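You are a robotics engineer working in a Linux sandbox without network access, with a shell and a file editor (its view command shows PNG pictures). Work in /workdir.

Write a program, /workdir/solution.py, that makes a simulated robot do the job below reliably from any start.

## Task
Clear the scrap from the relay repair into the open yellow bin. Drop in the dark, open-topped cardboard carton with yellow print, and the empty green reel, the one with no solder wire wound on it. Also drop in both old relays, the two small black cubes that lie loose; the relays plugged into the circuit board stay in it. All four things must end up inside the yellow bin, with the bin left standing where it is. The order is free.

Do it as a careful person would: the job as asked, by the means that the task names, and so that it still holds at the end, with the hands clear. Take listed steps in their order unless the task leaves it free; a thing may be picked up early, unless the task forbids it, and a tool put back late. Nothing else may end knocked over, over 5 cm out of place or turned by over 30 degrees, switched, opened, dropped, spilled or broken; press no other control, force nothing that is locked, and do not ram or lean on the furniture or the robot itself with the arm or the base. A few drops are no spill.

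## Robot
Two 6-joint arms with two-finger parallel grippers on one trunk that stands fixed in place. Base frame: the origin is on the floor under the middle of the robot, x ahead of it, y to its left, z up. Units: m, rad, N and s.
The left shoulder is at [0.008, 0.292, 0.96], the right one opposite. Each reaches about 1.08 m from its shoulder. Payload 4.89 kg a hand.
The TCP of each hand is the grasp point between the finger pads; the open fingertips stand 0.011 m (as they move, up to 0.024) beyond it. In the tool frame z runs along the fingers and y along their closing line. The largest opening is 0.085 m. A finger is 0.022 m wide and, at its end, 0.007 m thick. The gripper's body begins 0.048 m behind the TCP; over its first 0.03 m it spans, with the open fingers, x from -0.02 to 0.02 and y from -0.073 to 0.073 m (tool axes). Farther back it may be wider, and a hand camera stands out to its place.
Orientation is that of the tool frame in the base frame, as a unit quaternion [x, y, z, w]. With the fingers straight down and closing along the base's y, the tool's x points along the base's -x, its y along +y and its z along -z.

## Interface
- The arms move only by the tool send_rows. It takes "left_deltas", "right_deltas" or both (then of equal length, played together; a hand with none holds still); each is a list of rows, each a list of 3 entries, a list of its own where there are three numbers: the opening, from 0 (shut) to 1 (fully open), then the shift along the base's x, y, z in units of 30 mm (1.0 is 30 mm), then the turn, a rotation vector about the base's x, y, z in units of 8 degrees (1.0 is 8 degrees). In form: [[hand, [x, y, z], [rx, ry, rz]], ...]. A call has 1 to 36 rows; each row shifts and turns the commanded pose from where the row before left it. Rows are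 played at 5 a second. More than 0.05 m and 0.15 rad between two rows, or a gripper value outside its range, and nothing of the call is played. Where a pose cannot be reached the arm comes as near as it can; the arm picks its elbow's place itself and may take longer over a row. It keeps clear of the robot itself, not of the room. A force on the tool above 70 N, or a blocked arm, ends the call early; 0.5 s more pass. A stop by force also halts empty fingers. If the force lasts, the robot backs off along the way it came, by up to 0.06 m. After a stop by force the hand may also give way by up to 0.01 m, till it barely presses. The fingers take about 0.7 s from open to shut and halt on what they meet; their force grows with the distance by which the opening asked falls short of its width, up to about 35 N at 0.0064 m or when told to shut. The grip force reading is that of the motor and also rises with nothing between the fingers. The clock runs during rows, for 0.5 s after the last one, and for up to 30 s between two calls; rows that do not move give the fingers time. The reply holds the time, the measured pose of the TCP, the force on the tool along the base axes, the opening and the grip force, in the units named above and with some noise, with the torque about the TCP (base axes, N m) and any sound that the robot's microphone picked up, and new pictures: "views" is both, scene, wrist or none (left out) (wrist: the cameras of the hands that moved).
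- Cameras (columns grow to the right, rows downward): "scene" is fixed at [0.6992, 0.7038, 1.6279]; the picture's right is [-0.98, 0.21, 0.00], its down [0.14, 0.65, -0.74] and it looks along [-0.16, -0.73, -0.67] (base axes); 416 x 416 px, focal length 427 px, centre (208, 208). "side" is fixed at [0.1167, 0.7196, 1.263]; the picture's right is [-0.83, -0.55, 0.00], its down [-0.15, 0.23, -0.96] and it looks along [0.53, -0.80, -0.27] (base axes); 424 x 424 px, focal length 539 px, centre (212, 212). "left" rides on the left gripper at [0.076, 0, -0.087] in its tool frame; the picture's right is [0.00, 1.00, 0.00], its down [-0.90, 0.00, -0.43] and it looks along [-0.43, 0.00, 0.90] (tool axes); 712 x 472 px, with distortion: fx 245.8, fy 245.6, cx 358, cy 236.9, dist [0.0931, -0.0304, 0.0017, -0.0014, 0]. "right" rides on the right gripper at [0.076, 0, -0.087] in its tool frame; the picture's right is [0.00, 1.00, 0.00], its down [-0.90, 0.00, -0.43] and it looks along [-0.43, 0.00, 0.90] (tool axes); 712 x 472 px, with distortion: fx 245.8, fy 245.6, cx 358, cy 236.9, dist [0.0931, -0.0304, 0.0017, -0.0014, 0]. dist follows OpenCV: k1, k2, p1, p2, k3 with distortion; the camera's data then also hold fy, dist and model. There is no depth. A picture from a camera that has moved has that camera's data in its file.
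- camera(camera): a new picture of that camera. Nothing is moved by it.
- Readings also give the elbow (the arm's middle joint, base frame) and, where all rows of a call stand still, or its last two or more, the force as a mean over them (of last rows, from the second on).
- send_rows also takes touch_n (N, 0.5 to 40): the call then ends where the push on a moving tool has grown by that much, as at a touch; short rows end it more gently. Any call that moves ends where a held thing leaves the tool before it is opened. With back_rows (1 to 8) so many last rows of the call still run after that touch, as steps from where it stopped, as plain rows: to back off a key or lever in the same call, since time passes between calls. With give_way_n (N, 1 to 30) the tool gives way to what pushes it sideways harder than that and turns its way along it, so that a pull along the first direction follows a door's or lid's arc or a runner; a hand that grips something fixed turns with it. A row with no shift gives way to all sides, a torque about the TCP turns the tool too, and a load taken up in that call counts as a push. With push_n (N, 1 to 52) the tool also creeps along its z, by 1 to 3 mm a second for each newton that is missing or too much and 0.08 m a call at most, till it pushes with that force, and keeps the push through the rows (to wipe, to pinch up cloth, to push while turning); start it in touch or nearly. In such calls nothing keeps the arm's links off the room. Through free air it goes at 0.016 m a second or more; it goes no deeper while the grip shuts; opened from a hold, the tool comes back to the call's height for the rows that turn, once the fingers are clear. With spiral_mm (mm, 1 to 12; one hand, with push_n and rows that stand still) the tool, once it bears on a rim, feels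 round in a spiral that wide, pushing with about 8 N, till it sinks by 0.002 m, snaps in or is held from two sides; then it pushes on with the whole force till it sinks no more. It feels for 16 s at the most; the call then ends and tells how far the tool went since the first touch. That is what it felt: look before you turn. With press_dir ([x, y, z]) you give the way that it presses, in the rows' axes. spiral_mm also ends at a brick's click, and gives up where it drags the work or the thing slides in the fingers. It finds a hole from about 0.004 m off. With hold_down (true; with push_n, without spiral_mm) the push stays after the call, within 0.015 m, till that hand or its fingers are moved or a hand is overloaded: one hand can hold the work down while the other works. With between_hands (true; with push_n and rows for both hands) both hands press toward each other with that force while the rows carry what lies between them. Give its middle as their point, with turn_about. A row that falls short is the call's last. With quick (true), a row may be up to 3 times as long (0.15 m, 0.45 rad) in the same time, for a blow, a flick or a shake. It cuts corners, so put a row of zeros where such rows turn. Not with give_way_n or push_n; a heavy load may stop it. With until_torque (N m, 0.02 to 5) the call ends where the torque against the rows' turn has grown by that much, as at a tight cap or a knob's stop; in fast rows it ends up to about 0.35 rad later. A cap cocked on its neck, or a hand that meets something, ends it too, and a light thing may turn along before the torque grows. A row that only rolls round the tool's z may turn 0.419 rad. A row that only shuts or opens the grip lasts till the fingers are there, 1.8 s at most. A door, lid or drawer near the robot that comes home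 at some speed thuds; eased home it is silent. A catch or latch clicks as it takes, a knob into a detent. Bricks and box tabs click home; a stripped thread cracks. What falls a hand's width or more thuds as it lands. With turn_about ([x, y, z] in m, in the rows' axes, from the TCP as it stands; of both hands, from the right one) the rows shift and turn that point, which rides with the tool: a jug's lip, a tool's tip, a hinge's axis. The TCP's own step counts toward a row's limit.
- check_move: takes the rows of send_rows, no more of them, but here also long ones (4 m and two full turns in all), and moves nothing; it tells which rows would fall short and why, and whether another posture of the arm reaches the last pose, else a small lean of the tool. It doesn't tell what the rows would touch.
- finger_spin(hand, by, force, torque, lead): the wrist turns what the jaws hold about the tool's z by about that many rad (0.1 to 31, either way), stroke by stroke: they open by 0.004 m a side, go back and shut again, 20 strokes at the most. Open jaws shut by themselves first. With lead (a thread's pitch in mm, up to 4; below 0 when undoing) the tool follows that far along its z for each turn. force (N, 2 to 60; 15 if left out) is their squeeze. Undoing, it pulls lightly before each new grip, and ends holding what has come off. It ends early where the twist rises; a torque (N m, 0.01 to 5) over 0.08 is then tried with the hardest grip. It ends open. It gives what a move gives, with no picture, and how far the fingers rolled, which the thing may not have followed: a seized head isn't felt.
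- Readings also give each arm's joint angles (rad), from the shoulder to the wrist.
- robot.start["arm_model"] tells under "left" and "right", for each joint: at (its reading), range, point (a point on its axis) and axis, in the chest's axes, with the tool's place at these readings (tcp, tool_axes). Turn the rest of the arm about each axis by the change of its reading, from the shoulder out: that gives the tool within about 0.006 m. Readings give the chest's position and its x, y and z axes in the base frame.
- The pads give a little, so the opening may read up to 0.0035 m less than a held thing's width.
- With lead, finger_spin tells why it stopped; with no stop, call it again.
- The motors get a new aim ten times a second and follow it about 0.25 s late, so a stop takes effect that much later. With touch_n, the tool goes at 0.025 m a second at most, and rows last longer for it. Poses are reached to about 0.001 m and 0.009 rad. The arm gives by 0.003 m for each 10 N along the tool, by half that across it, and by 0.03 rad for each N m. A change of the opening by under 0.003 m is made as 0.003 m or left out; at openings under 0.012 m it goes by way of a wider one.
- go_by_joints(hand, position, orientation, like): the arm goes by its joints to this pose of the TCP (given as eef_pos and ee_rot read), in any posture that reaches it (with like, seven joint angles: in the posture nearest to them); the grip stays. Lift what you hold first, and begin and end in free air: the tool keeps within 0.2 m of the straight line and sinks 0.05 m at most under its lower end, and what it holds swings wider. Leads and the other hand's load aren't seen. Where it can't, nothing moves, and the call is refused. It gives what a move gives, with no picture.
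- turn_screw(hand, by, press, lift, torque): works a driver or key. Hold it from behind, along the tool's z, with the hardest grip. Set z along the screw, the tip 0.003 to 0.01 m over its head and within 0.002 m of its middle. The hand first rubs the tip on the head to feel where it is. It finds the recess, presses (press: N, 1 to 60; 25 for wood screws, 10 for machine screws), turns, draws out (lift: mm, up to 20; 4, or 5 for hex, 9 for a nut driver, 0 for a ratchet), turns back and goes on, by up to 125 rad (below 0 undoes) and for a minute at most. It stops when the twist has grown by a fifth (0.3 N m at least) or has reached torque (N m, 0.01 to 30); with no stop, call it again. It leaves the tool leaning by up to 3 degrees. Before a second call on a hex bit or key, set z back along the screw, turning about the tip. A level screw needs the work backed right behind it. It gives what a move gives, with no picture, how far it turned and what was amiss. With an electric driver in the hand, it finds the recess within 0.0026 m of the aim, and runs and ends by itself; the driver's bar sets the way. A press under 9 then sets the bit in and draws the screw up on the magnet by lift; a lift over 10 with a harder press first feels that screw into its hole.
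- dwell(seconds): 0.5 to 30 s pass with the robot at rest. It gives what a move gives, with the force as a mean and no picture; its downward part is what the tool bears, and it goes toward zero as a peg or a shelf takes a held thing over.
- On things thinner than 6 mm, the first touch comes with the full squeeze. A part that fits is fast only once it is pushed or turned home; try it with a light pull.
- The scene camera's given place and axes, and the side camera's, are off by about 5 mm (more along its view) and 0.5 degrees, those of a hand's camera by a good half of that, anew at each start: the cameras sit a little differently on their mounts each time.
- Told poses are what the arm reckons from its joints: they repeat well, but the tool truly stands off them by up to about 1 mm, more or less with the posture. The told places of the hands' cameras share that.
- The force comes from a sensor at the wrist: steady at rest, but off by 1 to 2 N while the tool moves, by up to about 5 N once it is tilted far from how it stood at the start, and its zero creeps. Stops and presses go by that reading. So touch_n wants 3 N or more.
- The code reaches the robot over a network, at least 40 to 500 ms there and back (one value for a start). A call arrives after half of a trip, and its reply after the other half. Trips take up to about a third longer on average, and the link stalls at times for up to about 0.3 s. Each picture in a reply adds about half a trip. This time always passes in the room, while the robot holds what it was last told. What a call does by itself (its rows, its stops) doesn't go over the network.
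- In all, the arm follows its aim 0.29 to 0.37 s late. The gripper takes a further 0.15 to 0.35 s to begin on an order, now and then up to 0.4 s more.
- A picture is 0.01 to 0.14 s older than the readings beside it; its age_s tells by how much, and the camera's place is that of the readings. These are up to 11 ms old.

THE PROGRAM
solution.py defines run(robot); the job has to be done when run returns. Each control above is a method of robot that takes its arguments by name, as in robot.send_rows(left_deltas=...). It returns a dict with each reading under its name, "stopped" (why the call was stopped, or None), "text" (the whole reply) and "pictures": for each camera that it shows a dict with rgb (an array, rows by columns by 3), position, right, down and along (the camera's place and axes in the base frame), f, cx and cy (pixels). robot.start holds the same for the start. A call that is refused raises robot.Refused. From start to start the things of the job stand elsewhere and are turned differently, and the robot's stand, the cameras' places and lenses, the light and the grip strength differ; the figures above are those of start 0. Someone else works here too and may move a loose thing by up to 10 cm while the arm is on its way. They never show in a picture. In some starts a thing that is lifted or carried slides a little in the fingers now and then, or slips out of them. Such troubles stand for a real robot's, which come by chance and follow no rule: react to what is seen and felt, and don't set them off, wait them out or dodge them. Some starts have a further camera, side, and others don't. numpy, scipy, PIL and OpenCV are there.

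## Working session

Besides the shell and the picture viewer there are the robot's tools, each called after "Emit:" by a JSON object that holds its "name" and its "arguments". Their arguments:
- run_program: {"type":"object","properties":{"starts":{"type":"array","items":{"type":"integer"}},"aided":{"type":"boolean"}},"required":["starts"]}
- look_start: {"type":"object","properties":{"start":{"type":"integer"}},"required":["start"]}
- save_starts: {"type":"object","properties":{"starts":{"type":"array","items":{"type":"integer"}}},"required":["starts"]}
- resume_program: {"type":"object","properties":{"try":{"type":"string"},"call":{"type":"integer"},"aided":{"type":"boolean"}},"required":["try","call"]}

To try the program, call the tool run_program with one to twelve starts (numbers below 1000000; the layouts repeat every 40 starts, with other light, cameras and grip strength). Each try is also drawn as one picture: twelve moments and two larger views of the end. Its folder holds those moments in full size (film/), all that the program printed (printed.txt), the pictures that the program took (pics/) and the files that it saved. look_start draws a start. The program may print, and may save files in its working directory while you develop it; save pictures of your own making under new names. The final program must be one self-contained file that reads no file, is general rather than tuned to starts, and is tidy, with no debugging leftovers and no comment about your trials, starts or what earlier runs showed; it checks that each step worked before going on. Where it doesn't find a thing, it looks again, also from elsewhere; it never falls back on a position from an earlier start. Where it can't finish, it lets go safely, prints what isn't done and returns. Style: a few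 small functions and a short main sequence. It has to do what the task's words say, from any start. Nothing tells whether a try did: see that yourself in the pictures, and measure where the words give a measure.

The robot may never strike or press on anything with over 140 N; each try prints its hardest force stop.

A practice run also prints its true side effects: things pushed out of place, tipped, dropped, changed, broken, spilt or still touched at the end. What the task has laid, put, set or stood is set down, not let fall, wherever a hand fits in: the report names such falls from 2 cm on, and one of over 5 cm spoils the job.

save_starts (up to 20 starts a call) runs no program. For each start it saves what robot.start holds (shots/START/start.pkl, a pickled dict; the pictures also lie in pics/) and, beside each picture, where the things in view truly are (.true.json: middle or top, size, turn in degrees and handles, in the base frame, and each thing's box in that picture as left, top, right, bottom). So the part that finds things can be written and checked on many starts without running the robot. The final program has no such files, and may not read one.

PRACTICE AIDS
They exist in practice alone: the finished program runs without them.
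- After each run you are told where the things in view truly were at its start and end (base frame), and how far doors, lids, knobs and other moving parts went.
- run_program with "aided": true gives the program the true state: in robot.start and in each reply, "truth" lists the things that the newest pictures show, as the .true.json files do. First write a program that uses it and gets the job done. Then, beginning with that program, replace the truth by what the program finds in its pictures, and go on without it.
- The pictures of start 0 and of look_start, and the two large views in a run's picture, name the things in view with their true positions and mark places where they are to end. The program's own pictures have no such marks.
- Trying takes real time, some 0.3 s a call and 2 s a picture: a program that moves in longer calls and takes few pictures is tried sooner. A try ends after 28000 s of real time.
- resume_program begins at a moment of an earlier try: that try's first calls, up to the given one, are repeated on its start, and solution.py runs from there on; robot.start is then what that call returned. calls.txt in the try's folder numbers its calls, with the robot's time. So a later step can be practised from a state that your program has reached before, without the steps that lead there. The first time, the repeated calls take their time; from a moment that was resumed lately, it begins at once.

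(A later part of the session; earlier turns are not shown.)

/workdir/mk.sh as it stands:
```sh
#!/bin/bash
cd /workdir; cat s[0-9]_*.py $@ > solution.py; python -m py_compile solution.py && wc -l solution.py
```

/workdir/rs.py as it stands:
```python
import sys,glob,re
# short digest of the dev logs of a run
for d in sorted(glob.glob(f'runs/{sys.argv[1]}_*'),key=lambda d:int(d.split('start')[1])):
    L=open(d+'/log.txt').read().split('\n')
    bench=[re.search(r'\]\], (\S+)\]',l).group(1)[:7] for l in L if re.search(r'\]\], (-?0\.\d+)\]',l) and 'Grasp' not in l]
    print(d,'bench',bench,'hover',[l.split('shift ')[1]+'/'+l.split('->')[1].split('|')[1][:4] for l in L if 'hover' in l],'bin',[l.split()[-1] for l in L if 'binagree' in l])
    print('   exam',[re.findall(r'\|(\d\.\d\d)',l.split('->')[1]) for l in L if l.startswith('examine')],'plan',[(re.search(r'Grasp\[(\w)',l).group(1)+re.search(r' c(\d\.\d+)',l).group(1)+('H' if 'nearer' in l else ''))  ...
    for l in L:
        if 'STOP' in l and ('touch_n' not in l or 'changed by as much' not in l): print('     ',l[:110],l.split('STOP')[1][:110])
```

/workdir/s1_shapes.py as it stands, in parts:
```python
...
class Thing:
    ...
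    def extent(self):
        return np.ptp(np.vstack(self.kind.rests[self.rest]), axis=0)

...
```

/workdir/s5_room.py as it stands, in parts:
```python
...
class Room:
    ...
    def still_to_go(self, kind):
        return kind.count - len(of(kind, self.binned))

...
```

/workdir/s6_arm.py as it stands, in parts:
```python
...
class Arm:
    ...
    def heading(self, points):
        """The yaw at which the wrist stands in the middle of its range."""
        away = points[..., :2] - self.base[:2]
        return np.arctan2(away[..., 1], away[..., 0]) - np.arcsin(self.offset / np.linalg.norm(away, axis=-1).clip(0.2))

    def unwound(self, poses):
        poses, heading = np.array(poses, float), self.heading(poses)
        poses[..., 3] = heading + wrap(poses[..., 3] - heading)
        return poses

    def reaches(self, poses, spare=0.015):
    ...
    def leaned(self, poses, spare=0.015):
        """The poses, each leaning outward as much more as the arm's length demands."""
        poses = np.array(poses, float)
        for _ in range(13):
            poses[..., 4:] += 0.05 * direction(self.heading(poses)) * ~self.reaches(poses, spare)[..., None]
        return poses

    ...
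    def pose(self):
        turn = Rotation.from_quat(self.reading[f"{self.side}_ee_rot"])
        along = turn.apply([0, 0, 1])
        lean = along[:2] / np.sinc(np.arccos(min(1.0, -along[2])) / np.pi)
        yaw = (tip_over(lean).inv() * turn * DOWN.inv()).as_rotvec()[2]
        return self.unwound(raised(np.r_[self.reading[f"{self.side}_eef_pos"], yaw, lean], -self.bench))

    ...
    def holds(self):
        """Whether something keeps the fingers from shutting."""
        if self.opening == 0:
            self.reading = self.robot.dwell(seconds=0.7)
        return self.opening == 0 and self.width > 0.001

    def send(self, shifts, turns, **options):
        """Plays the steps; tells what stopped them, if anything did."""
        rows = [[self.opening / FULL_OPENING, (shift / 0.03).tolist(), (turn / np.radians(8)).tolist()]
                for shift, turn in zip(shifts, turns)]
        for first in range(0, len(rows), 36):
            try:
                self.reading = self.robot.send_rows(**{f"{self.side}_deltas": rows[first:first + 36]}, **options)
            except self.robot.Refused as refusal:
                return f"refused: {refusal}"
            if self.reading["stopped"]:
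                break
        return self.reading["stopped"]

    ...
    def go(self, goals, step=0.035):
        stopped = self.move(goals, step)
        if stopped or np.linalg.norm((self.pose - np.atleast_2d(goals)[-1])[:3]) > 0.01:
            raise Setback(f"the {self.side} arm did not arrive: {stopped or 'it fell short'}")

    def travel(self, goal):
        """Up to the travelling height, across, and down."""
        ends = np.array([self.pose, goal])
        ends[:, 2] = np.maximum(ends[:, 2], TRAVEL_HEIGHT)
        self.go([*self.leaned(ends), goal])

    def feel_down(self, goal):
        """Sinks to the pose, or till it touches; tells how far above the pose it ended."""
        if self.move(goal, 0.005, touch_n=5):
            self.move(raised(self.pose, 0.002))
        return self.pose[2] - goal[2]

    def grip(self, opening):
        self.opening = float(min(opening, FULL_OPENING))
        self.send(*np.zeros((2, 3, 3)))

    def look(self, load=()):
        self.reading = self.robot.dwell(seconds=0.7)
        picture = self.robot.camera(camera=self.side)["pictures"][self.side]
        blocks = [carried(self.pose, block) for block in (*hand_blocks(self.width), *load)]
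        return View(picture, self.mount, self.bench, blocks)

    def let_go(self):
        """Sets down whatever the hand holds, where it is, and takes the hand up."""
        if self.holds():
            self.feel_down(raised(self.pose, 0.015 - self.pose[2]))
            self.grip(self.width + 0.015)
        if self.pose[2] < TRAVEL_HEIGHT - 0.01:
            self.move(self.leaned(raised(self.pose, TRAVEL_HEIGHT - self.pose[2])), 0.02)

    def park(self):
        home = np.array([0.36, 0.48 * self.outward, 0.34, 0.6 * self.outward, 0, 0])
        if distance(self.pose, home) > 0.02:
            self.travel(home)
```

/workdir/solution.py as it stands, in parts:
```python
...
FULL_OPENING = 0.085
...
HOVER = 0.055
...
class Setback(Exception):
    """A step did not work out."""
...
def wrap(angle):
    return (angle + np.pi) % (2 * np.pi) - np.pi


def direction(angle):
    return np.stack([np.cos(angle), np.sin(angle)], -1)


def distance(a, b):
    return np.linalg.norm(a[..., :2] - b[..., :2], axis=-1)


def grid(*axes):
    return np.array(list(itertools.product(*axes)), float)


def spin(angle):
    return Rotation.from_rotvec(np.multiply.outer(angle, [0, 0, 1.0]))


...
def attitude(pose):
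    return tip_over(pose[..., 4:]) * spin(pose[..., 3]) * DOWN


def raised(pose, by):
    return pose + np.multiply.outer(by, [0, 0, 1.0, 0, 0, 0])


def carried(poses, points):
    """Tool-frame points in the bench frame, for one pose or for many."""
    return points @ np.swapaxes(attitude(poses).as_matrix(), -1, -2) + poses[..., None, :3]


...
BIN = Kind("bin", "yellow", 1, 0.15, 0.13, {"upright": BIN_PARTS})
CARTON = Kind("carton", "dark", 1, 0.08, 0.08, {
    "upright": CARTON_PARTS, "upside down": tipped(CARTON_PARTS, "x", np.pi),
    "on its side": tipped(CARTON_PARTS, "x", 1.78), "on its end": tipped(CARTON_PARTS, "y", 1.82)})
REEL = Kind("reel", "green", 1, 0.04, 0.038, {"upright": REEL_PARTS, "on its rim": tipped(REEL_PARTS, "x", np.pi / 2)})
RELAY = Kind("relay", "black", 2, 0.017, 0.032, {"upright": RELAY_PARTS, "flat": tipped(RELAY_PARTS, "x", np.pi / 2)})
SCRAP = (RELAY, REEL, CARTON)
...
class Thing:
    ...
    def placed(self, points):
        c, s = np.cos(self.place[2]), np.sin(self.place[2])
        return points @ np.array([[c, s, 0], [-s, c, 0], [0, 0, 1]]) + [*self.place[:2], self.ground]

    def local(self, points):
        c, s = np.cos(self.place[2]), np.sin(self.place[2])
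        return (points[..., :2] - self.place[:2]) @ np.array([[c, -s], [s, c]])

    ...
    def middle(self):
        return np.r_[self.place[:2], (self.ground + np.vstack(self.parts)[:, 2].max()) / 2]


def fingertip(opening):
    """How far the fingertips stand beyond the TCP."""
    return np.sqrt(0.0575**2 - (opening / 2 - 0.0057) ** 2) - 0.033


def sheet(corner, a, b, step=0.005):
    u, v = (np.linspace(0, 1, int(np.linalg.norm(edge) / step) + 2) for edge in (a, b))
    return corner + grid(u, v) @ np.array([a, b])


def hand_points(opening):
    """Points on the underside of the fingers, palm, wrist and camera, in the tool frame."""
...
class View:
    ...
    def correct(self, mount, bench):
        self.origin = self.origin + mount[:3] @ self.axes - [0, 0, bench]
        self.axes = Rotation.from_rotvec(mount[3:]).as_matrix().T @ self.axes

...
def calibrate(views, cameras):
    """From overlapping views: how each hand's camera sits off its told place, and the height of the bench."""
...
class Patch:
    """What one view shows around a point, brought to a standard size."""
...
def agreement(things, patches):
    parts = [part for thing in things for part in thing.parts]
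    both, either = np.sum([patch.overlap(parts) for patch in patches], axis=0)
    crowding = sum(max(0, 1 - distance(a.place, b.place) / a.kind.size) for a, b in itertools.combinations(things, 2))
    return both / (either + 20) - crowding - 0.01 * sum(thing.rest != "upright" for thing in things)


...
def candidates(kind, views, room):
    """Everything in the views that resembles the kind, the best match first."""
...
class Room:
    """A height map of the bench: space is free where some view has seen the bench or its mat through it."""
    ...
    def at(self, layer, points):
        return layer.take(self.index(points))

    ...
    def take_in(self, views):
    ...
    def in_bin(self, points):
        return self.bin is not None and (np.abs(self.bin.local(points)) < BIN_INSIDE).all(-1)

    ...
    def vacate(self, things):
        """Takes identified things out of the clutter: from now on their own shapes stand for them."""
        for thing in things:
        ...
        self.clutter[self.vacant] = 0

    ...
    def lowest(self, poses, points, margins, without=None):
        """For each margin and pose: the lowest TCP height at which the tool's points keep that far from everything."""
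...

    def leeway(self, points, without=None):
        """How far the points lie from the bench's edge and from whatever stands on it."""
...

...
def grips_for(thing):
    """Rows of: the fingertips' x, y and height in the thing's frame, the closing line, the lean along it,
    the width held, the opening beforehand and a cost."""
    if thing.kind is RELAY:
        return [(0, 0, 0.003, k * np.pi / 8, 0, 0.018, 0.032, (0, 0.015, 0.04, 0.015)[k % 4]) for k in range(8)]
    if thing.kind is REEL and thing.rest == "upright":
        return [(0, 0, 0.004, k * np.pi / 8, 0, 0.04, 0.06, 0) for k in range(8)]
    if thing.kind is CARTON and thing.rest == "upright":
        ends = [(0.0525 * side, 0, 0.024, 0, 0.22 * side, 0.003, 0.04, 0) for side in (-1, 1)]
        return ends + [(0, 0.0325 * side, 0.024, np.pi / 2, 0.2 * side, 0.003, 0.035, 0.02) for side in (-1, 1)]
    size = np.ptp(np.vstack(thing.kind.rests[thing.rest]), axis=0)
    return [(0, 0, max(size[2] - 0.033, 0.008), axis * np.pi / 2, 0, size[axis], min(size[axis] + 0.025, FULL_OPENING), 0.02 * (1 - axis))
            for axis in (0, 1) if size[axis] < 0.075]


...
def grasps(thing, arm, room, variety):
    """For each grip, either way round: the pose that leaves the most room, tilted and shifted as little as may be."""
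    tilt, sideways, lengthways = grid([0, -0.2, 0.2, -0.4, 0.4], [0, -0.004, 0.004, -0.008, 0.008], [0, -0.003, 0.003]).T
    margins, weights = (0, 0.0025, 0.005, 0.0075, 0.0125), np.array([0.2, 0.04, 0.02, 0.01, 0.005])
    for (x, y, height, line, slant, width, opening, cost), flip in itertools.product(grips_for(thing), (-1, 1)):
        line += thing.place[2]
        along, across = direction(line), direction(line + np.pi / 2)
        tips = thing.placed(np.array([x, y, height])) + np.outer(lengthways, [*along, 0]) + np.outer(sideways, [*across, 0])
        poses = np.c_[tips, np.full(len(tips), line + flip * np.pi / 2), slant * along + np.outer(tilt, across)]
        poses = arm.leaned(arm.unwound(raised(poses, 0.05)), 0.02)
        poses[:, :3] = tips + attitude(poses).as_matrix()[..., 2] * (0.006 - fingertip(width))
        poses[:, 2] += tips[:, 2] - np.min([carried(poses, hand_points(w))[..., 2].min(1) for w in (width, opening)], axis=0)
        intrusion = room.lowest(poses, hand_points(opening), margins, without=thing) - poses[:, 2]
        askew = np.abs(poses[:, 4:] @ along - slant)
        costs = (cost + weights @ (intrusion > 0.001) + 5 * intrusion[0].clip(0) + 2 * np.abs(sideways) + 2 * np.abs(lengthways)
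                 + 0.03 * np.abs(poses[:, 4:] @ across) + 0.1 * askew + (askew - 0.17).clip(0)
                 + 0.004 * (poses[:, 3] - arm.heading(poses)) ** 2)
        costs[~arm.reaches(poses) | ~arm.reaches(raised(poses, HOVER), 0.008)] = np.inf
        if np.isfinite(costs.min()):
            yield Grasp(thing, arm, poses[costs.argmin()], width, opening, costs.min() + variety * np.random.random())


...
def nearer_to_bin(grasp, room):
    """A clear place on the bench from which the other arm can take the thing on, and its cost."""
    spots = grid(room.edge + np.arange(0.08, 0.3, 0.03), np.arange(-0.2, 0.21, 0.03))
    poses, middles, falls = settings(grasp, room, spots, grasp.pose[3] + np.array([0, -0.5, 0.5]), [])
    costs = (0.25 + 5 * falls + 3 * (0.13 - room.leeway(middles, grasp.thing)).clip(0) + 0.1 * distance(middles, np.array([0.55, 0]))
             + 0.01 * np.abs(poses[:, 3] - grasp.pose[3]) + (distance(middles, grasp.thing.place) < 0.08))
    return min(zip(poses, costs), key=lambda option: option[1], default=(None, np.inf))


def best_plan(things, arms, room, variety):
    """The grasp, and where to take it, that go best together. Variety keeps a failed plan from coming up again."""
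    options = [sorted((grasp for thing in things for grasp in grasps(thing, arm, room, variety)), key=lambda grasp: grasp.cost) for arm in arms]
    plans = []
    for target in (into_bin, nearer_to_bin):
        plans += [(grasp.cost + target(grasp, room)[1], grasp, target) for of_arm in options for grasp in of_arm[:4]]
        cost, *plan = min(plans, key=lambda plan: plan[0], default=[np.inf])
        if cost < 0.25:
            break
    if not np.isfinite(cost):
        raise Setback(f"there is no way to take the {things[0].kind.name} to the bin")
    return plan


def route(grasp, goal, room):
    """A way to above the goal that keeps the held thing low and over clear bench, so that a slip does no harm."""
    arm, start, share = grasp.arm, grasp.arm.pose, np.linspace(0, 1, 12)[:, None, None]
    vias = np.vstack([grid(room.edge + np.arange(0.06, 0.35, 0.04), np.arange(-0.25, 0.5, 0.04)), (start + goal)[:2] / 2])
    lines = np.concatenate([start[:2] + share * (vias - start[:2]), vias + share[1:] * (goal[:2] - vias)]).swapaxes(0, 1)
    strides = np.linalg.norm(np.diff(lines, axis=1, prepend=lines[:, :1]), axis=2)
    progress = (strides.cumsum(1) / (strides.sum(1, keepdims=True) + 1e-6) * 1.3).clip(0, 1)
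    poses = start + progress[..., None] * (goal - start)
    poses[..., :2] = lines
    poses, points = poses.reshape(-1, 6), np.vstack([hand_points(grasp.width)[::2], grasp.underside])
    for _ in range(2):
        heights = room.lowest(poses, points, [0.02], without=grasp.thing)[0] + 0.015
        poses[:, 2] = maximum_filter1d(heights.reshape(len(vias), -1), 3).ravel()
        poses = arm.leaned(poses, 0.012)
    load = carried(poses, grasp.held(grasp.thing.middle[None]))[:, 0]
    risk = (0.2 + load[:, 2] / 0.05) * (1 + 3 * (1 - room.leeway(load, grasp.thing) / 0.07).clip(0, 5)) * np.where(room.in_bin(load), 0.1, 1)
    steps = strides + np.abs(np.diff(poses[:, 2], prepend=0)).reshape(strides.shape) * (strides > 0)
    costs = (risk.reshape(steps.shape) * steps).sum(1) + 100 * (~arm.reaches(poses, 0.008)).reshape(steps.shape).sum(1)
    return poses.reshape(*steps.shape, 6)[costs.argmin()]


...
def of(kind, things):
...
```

```bash
cd /workdir; python - <<'E'
s=open('s6_arm.py').read()
s=s.replace('''            try:
                self.reading = self.robot.send_rows(**{f"{self.side}_deltas": rows[first:first + 36]}, **options)
''','''            options[f"{self.side}_deltas"] = rows[first:first + 36]
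            try:
                self.reading = self.robot.send_rows(views="none", **options)
''')
open('s6_arm.py','w').write(s)
E
cat > s7_plan.py <<'E'


# ---------------------------------------------------------------- planning

def grips_for(thing):
    """Rows of: the fingertips' x, y and height in the thing's frame, the closing line, the lean along it,
    the width held, the opening beforehand and a cost. The upright carton is pinched by one wall."""
    if thing.kind is RELAY:
        return [(0, 0, 0.003, k * np.pi / 8, 0, 0.018, 0.032, (0, 0.015, 0.04, 0.015)[k % 4]) for k in range(8)]
    if thing.kind is REEL and thing.rest == "upright":
        return [(0, 0, 0.004, k * np.pi / 8, 0, 0.04, 0.06, 0) for k in range(8)]
    if thing.kind is CARTON and thing.rest == "upright":
        ends = [(0.0525 * side, 0, 0.024, 0, 0.22 * side, 0.003, 0.04, 0) for side in (-1, 1)]
        return ends + [(0, 0.0325 * side, 0.024, np.pi / 2, 0.2 * side, 0.003, 0.035, 0.02) for side in (-1, 1)]
    height = max(thing.extent[2] - 0.033, 0.008)
    return [(0, 0, height, axis * np.pi / 2, 0, width, min(width + 0.025, FULL_OPENING), 0.02 * (1 - axis))
            for axis, width in enumerate(thing.extent[:2]) if width < 0.075]


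@dataclass
class Grasp:
    thing: Thing
    arm: Arm
    pose: np.ndarray
    width: float
    opening: float
    cost: float

    def held(self, points):
        return attitude(self.pose).inv().apply(points - self.pose[:3])

    def middle_at(self, poses):
        return carried(poses, self.held(self.thing.middle[None]))[..., 0, :]

    @property
    def underside(self):
        x, y, _ = self.thing.extent
        return self.held(self.thing.placed(sheet((-x / 2, -y / 2, 0), (x, 0, 0), (0, y, 0), 0.008)))

    @property
    def blocks(self):
        return [self.held((part - self.thing.middle) * 1.2 + self.thing.middle) for part in self.thing.parts]

    @property
    def sag(self):
        """How much lower the thing may come to hang by sliding in the fingers."""
        return 0.01 + 0.7 * self.thing.extent[2]

    @property
    def release(self):
        return min(max(self.width + 0.012, 0.022), FULL_OPENING)


def grasps(thing, arm, room, variety):
    """For each grip, either way round: the pose that leaves the most room, tilted and shifted as little as may be."""
    tilt, across, along = grid([0, -0.2, 0.2, -0.4, 0.4], [0, -0.004, 0.004, -0.008, 0.008], [0, -0.003, 0.003]).T
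    margins, weights = (0, 0.0025, 0.005, 0.0075, 0.0125), np.array([0.2, 0.04, 0.02, 0.01, 0.005])
    for (*spot, line, slant, width, opening, cost), flip in itertools.product(grips_for(thing), (-1, 1)):
        line += thing.place[2]
        u, v = direction(line), direction(line + np.pi / 2)
        tips = thing.placed(np.array(spot)) + np.outer(along, [*u, 0]) + np.outer(across, [*v, 0])
        poses = np.c_[tips, np.full(len(tips), line + flip * np.pi / 2), slant * u + np.outer(tilt, v)]
        poses = arm.leaned(arm.unwound(raised(poses, 0.05)), 0.02)
        poses[:, :3] = tips + attitude(poses).as_matrix()[..., 2] * (0.006 - fingertip(width))
        poses[:, 2] += tips[:, 2] - carried(poses, np.vstack([hand_points(width), hand_points(opening)]))[..., 2].min(1)
        intrusion = room.lowest(poses, hand_points(opening), margins, without=thing) - poses[:, 2]
        askew = np.abs(poses[:, 4:] @ u - slant)
        costs = (cost + weights @ (intrusion > 0.001) + 5 * intrusion[0].clip(0) + 2 * (np.abs(across) + np.abs(along))
                 + 0.03 * np.abs(poses[:, 4:] @ v) + 0.1 * askew + (askew - 0.17).clip(0)
                 + 0.004 * (poses[:, 3] - arm.heading(poses)) ** 2)
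        costs[~arm.reaches(poses) | ~arm.reaches(raised(poses, HOVER), 0.008)] = np.inf
        if np.isfinite(costs.min()):
            yield Grasp(thing, arm, poses[costs.argmin()], width, opening, costs.min() + variety * np.random.random())


def settings(grasp, room, spots, yaws, leans):
    """Poses that bring the held thing over the spots, as low as it goes; also its middle and its fall at each."""
    arm, thing = grasp.arm, grasp.thing
    level = spin(yaws - grasp.pose[3]).apply([*grasp.pose[4:], 0])[:, :2]
    poses = np.array([[*spot, 0.12, yaw, *lean] for spot in spots
                      for yaw, kept in zip(yaws, level) for lean in (kept, *leans)])
    aims = poses[:, :2].copy()
    for _ in range(2):
        poses[:, :2] += aims - grasp.middle_at(poses)[:, :2]
        poses = arm.leaned(arm.unwound(poses), 0.02)
    poses = poses[arm.reaches(poses)]
    poses[:, 2] = room.lowest(poses, np.vstack([hand_points(grasp.release), grasp.underside]), [0.005], thing)[0]
    middles = grasp.middle_at(poses)
    return poses, middles, middles[:, 2] - thing.extent[2] / 2


def cheapest(poses, costs):
    return min(zip(poses, costs), key=lambda option: option[1], default=(None, np.inf))


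def into_bin(grasp, room):
    """The pose for letting go in the bin, and its cost. Small things go to the low end, the carton to the other."""
    spots = room.bin.placed(grid(np.arange(-0.027, 0.07, 0.005), np.arange(-0.032, 0.033, 0.016), [0]))[:, :2]
    yaws, leans = room.bin.place[2] + np.arange(4) * np.pi / 2, np.outer([0, 0.25, 0.45], direction(room.bin.place[2]))
    poses, middles, falls = settings(grasp, room, spots, yaws, leans)
    x, y = room.bin.local(middles).T
    slot = {RELAY: (0.07, 0.04), REEL: (0.07, 0), CARTON: (-0.025, 0)}[grasp.thing.kind]
    costs = (falls + 3 * (falls - 0.018).clip(0) + np.hypot(x - slot[0], np.abs(y) - slot[1])
             + 0.01 * np.linalg.norm(poses[:, 4:], axis=1) + 0.002 * np.abs(poses[:, 3] - grasp.pose[3])
             + sum((0.04 - distance(middles, other.place)).clip(0) for other in room.binned))
    costs[~room.in_bin(carried(poses, grasp.underside)).all(1)] = np.inf
    return cheapest(poses, costs)


def to_other_arm(grasp, room):
    """A clear place on the bench from which the other arm can take the thing on, and its cost."""
    spots = grid(room.edge + np.arange(0.08, 0.3, 0.03), np.arange(-0.2, 0.21, 0.03))
    poses, middles, falls = settings(grasp, room, spots, grasp.pose[3] + np.array([0, -0.5, 0.5]), [])
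    costs = (0.25 + 5 * falls + 3 * (0.13 - room.leeway(middles, grasp.thing)).clip(0)
             + 0.1 * distance(middles, np.array([room.edge, 0])) + 0.01 * np.abs(poses[:, 3] - grasp.pose[3])
             + (distance(middles, grasp.thing.place) < 0.08))
    return cheapest(poses, costs)


def best_plan(things, arms, room, variety):
    """The grasp, and where to take it, that go best together. Variety keeps a failed plan from coming up again."""
    options, plans = [], []
    for arm in arms:
        options += sorted((g for thing in things for g in grasps(thing, arm, room, variety)), key=lambda g: g.cost)[:4]
    for target in (into_bin, to_other_arm):
        plans += [(grasp.cost + target(grasp, room)[1], grasp, target) for grasp in options]
        cost, *plan = min(plans, key=lambda plan: plan[0], default=[np.inf])
        if cost < 0.25:
            break
    if not np.isfinite(cost):
        raise Setback(f"there is no way to take the {things[0].kind.name} to the bin")
    return plan


def route(grasp, goal, room):
    """A way to above the goal that keeps the held thing low and over clear bench, so that a slip does no harm."""
    arm, start, share = grasp.arm, grasp.arm.pose, np.linspace(0, 1, 12)[:, None, None]
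    a, b = start[:2], goal[:2]
    vias = np.vstack([grid(room.edge + np.arange(0.06, 0.35, 0.04), np.arange(-0.25, 0.5, 0.04)), (a + b) / 2])
    lines = np.concatenate([a + share * (vias - a), vias + share[1:] * (b - vias)]).swapaxes(0, 1)
    strides = np.linalg.norm(np.diff(lines, axis=1, prepend=lines[:, :1]), axis=2)
    turned = (1.3 * strides.cumsum(1) / (strides.sum(1, keepdims=True) + 1e-6)).clip(0, 1)
    poses = np.concatenate([lines, start[2:] + turned[..., None] * (goal - start)[2:]], axis=2).reshape(-1, 6)
    points = np.vstack([hand_points(grasp.width)[::2] - [0, 0, grasp.sag - 0.015], grasp.underside])
    for _ in range(2):
        heights = room.lowest(poses, points, [0.02], grasp.thing)[0] + grasp.sag
        poses[:, 2] = maximum_filter1d(heights.reshape(strides.shape), 3).ravel()
        poses = arm.leaned(poses, 0.012)
    load = grasp.middle_at(poses)
    crowding = (1 - room.leeway(load, grasp.thing) / 0.07).clip(0, 5)
    risk = (0.2 + load[:, 2] / 0.05) * (1 + 3 * crowding) * np.where(room.in_bin(load), 0.1, 1)
    steps = strides.ravel() + np.abs(np.diff(poses[:, 2], prepend=0)) * (strides.ravel() > 0)
    costs = (risk * steps + 100 * ~arm.reaches(poses, 0.008)).reshape(strides.shape).sum(1)
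    return poses.reshape(*strides.shape, 6)[costs.argmin()]
E
cat > s8_job.py <<'E'


# ---------------------------------------------------------------- looking around

SURVEY = [(0.58, 0.42, 0.36, 0, 0), (0.72, 0.38, 0.33, 0.6, 0), (0.68, 0.24, 0.31, -0.9, 0),
          (0.76, 0.08, 0.25, 0, 0.3), (0.68, 0.12, 0.32, 0.4, -0.3)]  # for the left hand; mirrored for the right


def make_way(arms, arm):
    for other in arms:
        if other is not arm:
            other.park()


def survey(arms, shift):
    """Views of the whole bench, the first half from the one hand and the second from the other."""
    views = []
    for arm in arms:
        make_way(arms, arm)
        for x, y, z, yaw, lean in SURVEY:
            y, yaw = (y - shift) * arm.outward, (yaw - 8 * shift) * arm.outward
            arm.travel(arm.leaned([x - shift, y, z, yaw, lean, 0]))
            views.append(arm.look())
    return views


def find_bin(views, room):
    bins = candidates(BIN, views, room)
    if not bins or bins[0].match < 0.8:
        raise Setback("the bin is not to be seen")
    room.bin = bins[0]
    room.vacate(bins[:1])


def bin_in_place(views, room):
    return agreement([room.bin], [Patch(view, BIN, room.bin.middle) for view in views]) > 0.75


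def convincing(thing, room):
    """Things among the clutter must match well; less will do where the bench is known to hold nothing else."""
    within_other = any(other.kind is not thing.kind and distance(other.place, thing.place) < other.kind.size / 2
                       for other in room.loose)
    needed = 0.65 if room.at(room.clutter, thing.place) == 0 else 0.82
    return thing.match > needed and not within_other and not room.in_bin(thing.place)


def take_stock(views, room):
    """Notes where the bin stands and what else in the views looks like a part of the scrap."""
    room.take_in(views)
    find_bin(views, room)
    room.leads = []
    for kind in SCRAP:
        outside = [thing for thing in candidates(kind, views, room) if not room.in_bin(thing.place)]
        room.leads += outside[:room.still_to_go(kind) + 2]
    room.loose = [thing for kind in SCRAP for thing in of(kind, room.leads)[:room.still_to_go(kind)]
                  if convincing(thing, room)]
    room.vacate(room.loose)


def get_bearings(arms, shift):
    """Surveys the bench, corrects the cameras' places by what they saw, and returns the room."""
    views, cameras, room = survey(arms, shift), np.repeat([0, 1], len(SURVEY)), Room()
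    mounts, bench = calibrate(views, cameras)
    for arm, mount in zip(arms, mounts):
        arm.mount, arm.bench = arm.mount + mount, arm.bench + bench
    for view, mount in zip(views, mounts[cameras]):
        view.correct(mount, bench)
    take_stock(views, room)
    return room


def look_closely(point, size, arms, room):
    """Two views of the point from above, by the arm that gets there more easily."""
    options = []
    for arm in arms:
        poses = arm.leaned([[*point[:2], 0.085 + size, arm.heading(point) + turn, 0, 0] for turn in (0.5, -0.5)])
        poses[:, 2] = max(0.085 + size, 1.5 * room.lowest(poses, hand_points(FULL_OPENING), [0.04]).max())
        poses = arm.leaned(poses)
        cost = np.abs(poses[:, 4:]).sum() + distance(arm.pose, point) + 9 * (~arm.reaches(poses)).sum()
        options.append((cost, arm, poses))
    _, arm, poses = min(options, key=lambda option: option[0])
    make_way(arms, arm)
    arm.travel(poses[0])
    arm.grip(FULL_OPENING)
    views = [arm.look()]
    arm.go(poses[1])
    views.append(arm.look())
    room.take_in(views)
    return views


def examine(kind, point, arms, room):
    """The things of this kind that lie at or near the point, seen from straight above them."""
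    for _ in range(3):
        near = candidates(kind, look_closely(point, kind.size, arms, room), room)
        near = [thing for thing in near if distance(thing.place, point) < 0.2 and convincing(thing, room)]
        near = near[:room.still_to_go(kind)]
        found = [thing for thing in near if distance(thing.place, point) < 0.05]
        if found or not near:
            break
        point = near[0].place
    others = [thing for thing in room.loose if thing.kind is not kind or distance(thing.place, point) > 0.15]
    room.loose = others + near
    room.vacate(found)
    return found


def locate(kind, arms, room):
    """Follows up what is known of the thing's whereabouts; failing that, looks over the whole bench again."""
    for shift in (None, 0.05, -0.03):
        if shift:
            take_stock(survey(arms, shift), room)
        while leads := of(kind, room.loose + room.leads):
            point = leads[0].place
            room.leads = [lead for lead in room.leads if lead.kind is not kind or distance(lead.place, point) > 0.05]
            room.loose = [thing for thing in room.loose if thing is not leads[0]]
            if found := examine(kind, point, arms, room):
                return found
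    return []


def look_into_bin(kind, arms, room):
    """Notes the things of this kind that lie in the bin."""
    views = look_closely(room.bin.place + [0.05, 0, 0], 0.095, arms, room)
    if not bin_in_place(views, room):
        find_bin(views, room)
    inside = [thing for thing in candidates(kind, views, room) if room.in_bin(thing.place) and thing.match > 0.55]
    room.binned = [thing for thing in room.binned if thing.kind is not kind] + inside[:kind.count]


# ---------------------------------------------------------------- the job

def pick_up(grasp, room):
    arm, thing = grasp.arm, grasp.thing
    arm.grip(grasp.opening)
    arm.travel(raised(grasp.pose, HOVER))
    company = [other for other in of(thing.kind, room.loose) if 0 < distance(other.place, thing.place) < 0.04]
    seen = fitted([thing, *company], [Patch(arm.look(), thing.kind, thing.middle)], (0.5, 0.5, 0.2))[0]
    if seen.match < thing.match - 0.2 or distance(seen.place, thing.place) > 0.0045 + 0.05 * thing.kind.size:
        raise Setback(f"the {thing.kind.name} no longer lies where it was seen")
    if arm.feel_down(grasp.pose) > 0.007:
        raise Setback(f"the fingers met something on their way to the {thing.kind.name}")
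    arm.grip(0)
    if not (arm.holds() and 0.55 * grasp.width - 0.002 < arm.width < 1.3 * grasp.width + 0.005):
        raise Setback(f"the fingers did not close on the {thing.kind.name}")


def aim(grasp, target, room):
    goal, cost = target(grasp, room)
    if not np.isfinite(cost):
        raise Setback(f"the {grasp.thing.kind.name} cannot be brought to its place")
    return goal


def set_down(grasp, goal):
    """Lowers the held thing and releases it, unless it meets something far above the goal."""
    arm = grasp.arm
    above = arm.feel_down(goal)
    if not arm.holds():
        raise Setback(f"the {grasp.thing.kind.name} slipped out of the fingers")
    if above < 0.01 + grasp.sag:
        arm.grip(grasp.release)
    return arm.opening > 0


def deliver(grasp, target, room):
    """Carries the held thing to its place; if the bin is not where it was, finds it anew."""
    arm, goal = grasp.arm, aim(grasp, target, room)
    arm.go(route(grasp, goal, room), 0.025)
    if (target is not into_bin or bin_in_place([arm.look(grasp.blocks)], room)) and set_down(grasp, goal):
        return
    arm.travel(arm.leaned(np.r_[room.bin.place[:2] + [0.05, 0], 0.25, arm.heading(room.bin.place), 0, 0]))
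    find_bin([arm.look(grasp.blocks)], room)
    goal = aim(grasp, target, room)
    arm.travel(arm.leaned(raised(goal, 0.1 + grasp.sag)))
    if not set_down(grasp, goal):
        raise Setback(f"the {grasp.thing.kind.name} did not get down to its place")


def put_back(grasp):
    grasp.arm.travel(raised(grasp.pose, HOVER))
    set_down(grasp, grasp.pose)


def attempt(step, *arguments):
    """What the step returns, or None after a setback."""
    try:
        return step(*arguments)
    except Setback as setback:
        print(f"Setback: {setback}.")


def pick_and_place(grasp, target, room):
    pick_up(grasp, room)
    attempt(deliver, grasp, target, room)
    if grasp.arm.holds():
        put_back(grasp)


def transfer(things, arms, room, variety):
    """Tries to bring one of the things into the bin, or else within the other arm's reach, and checks the outcome."""
    grasp, target = best_plan(things, arms, room, variety)
    arm, thing = grasp.arm, grasp.thing
    make_way(arms, arm)
    attempt(pick_and_place, grasp, target, room)
    last_held = replace(thing, place=grasp.middle_at(arm.pose) * [1, 1, 0])
    arm.let_go()
    room.loose.remove(thing)
    room.leads.insert(0, last_held)
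    if distance(last_held.place, room.bin.place) < 0.17:
        to_go = room.still_to_go(thing.kind)
        look_into_bin(thing.kind, arms, room)
        if room.still_to_go(thing.kind) < to_go:
            room.leads.remove(last_held)


def clear_away(kind, arms, room):
    for tries in range(5 * kind.count):
        things = room.still_to_go(kind) and attempt(locate, kind, arms, room)
        if things:
            attempt(transfer, things, arms, room, 0.02 * max(tries - kind.count, 0))
        elif things is not None:
            return


def report(room):
    missing = [kind.name for kind in SCRAP for _ in range(room.still_to_go(kind) if room else kind.count)]
    print(f"Not done, not seen in the bin: {', '.join(missing)}." if missing else "All four things are in the bin.")


def run(robot):
    arms = [Arm(robot, "right"), Arm(robot, "left")]
    room = attempt(get_bearings, arms, 0) or attempt(get_bearings, arms, 0.05)
    if room:
        for kind in SCRAP * 2:
            clear_away(kind, arms, room)
    for arm in arms:
        arm.let_go()
        attempt(arm.park)
    report(room)
E
cat > d_wrap.py <<'E'


# ======================================================= DEV ONLY
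import pickle, time as _time
_LOG = open('log.txt', 'w'); _N = [0]; _print = print
np.set_printoptions(precision=3, suppress=True, linewidth=200)
def log(*a):
    _print(*a, file=_LOG, flush=True)
def print(*a):
    log('PRINT', *a); _print(str(a[0])[:120])
def _s(x):
    if isinstance(x, Thing): return f'{x.kind.name}/{x.rest}({x.place[0]:.4f},{x.place[1]:.4f},{np.degrees(wrap(x.place[2])):.0f}|{x.match:.2f})'
    if isinstance(x, Grasp): return f'Grasp[{x.arm.side} {_s(x.thing)} {x.pose} c{x.cost:.3f}]'
    if isinstance(x, (list, tuple)): return '[' + ', '.join(_s(i) for i in x[:6]) + ']'
    if isinstance(x, Kind): return x.name
    if isinstance(x, Arm): return x.side
    if isinstance(x, View): return f'v{x.n}'
    if isinstance(x, Room): return ''
    if isinstance(x, np.ndarray) and x.ndim == 2 and len(x) > 6: return f'path {x[[0, 11, -1], :2].ravel()} z {x[:, 2]}'
    if callable(x): return x.__name__
    return str(x)
def _trace(name, args=True):
    f = globals()[name]
    def g(*a, **k):
        t = _time.process_time(); r = f(*a, **k)
        log(name, _s(a) if args else '', '->', _s(r), f'{_time.process_time() - t:.1f}s'); return r
    g.__name__ = name; globals()[name] = g
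for _n in ('candidates', 'examine', 'best_plan'): _trace(_n)
for _n in ('calibrate', 'aim', 'route'): _trace(_n, False)
_look = Arm.look
def _look2(self, load=()):
    got = {}
    class R:
        def __getattr__(s, n): return getattr(rob, n)
        def camera(s, **k):
            o = rob.camera(**k); got.update(o); return o
    rob = self.robot; self.robot = R()
    try: v = _look(self, load)
    finally: self.robot = rob
    v.n = _N[0]; _N[0] += 1
    p = dict(got['pictures'][self.side]); p.update(pose=raised(self.pose, self.bench), width=self.width, cam=self.side, mount=self.mount, bench=self.bench, load=list(load), truth=got.get('truth'))
    pickle.dump(p, open(f'snap_{v.n:03d}_{self.side}.pkl', 'wb'))
    log(f'  look v{v.n}', self.side, self.pose, 't', self.reading['time_s'])
    return v
Arm.look = _look2
_send = Arm.send
def _send2(self, shifts, turns, **o):
    r = _send(self, shifts, turns, **o)
    if r or o or not np.any(shifts): log('  send', self.side, len(shifts), o, self.pose, 'w', self.width, 'F', self.reading[self.side + '_ft_force'], 'STOP' * bool(r), r or '')
    return r
Arm.send = _send2
_fit = fitted
def fitted(things, patches, steps):
    r = _fit(things, patches, steps)
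    if steps == (0.5, 0.5, 0.2): log('  hover', _s(things), '->', _s(r), 'shift', round(1000 * distance(r[0].place, things[0].place), 1))
    return r
def bin_in_place(views, room, _f=bin_in_place):
    log('  binagree', round(agreement([room.bin], [Patch(view, BIN, room.bin.middle) for view in views]), 2)); return _f(views, room)
def set_down(grasp, goal, _f=set_down):
    r = _f(grasp, goal); log('  setdown', grasp.thing.kind.name, 'above', round(1000 * (grasp.arm.pose[2] - goal[2])), r); return r
E
sed -i "s/'nearer'/'to_other'/" rs.py
./mk.sh d_wrap.py; awk 'length>120' s[0-9]_*.py; python -m pyflakes solution.py 2>&1 | head; df -h /workdir | tail -1; du -sh runs
```

```text
1081 solution.py
python3.13: No module named pyflakes
/dev/vda        252G  2.9G   79G   4% /
1.3G	runs
```

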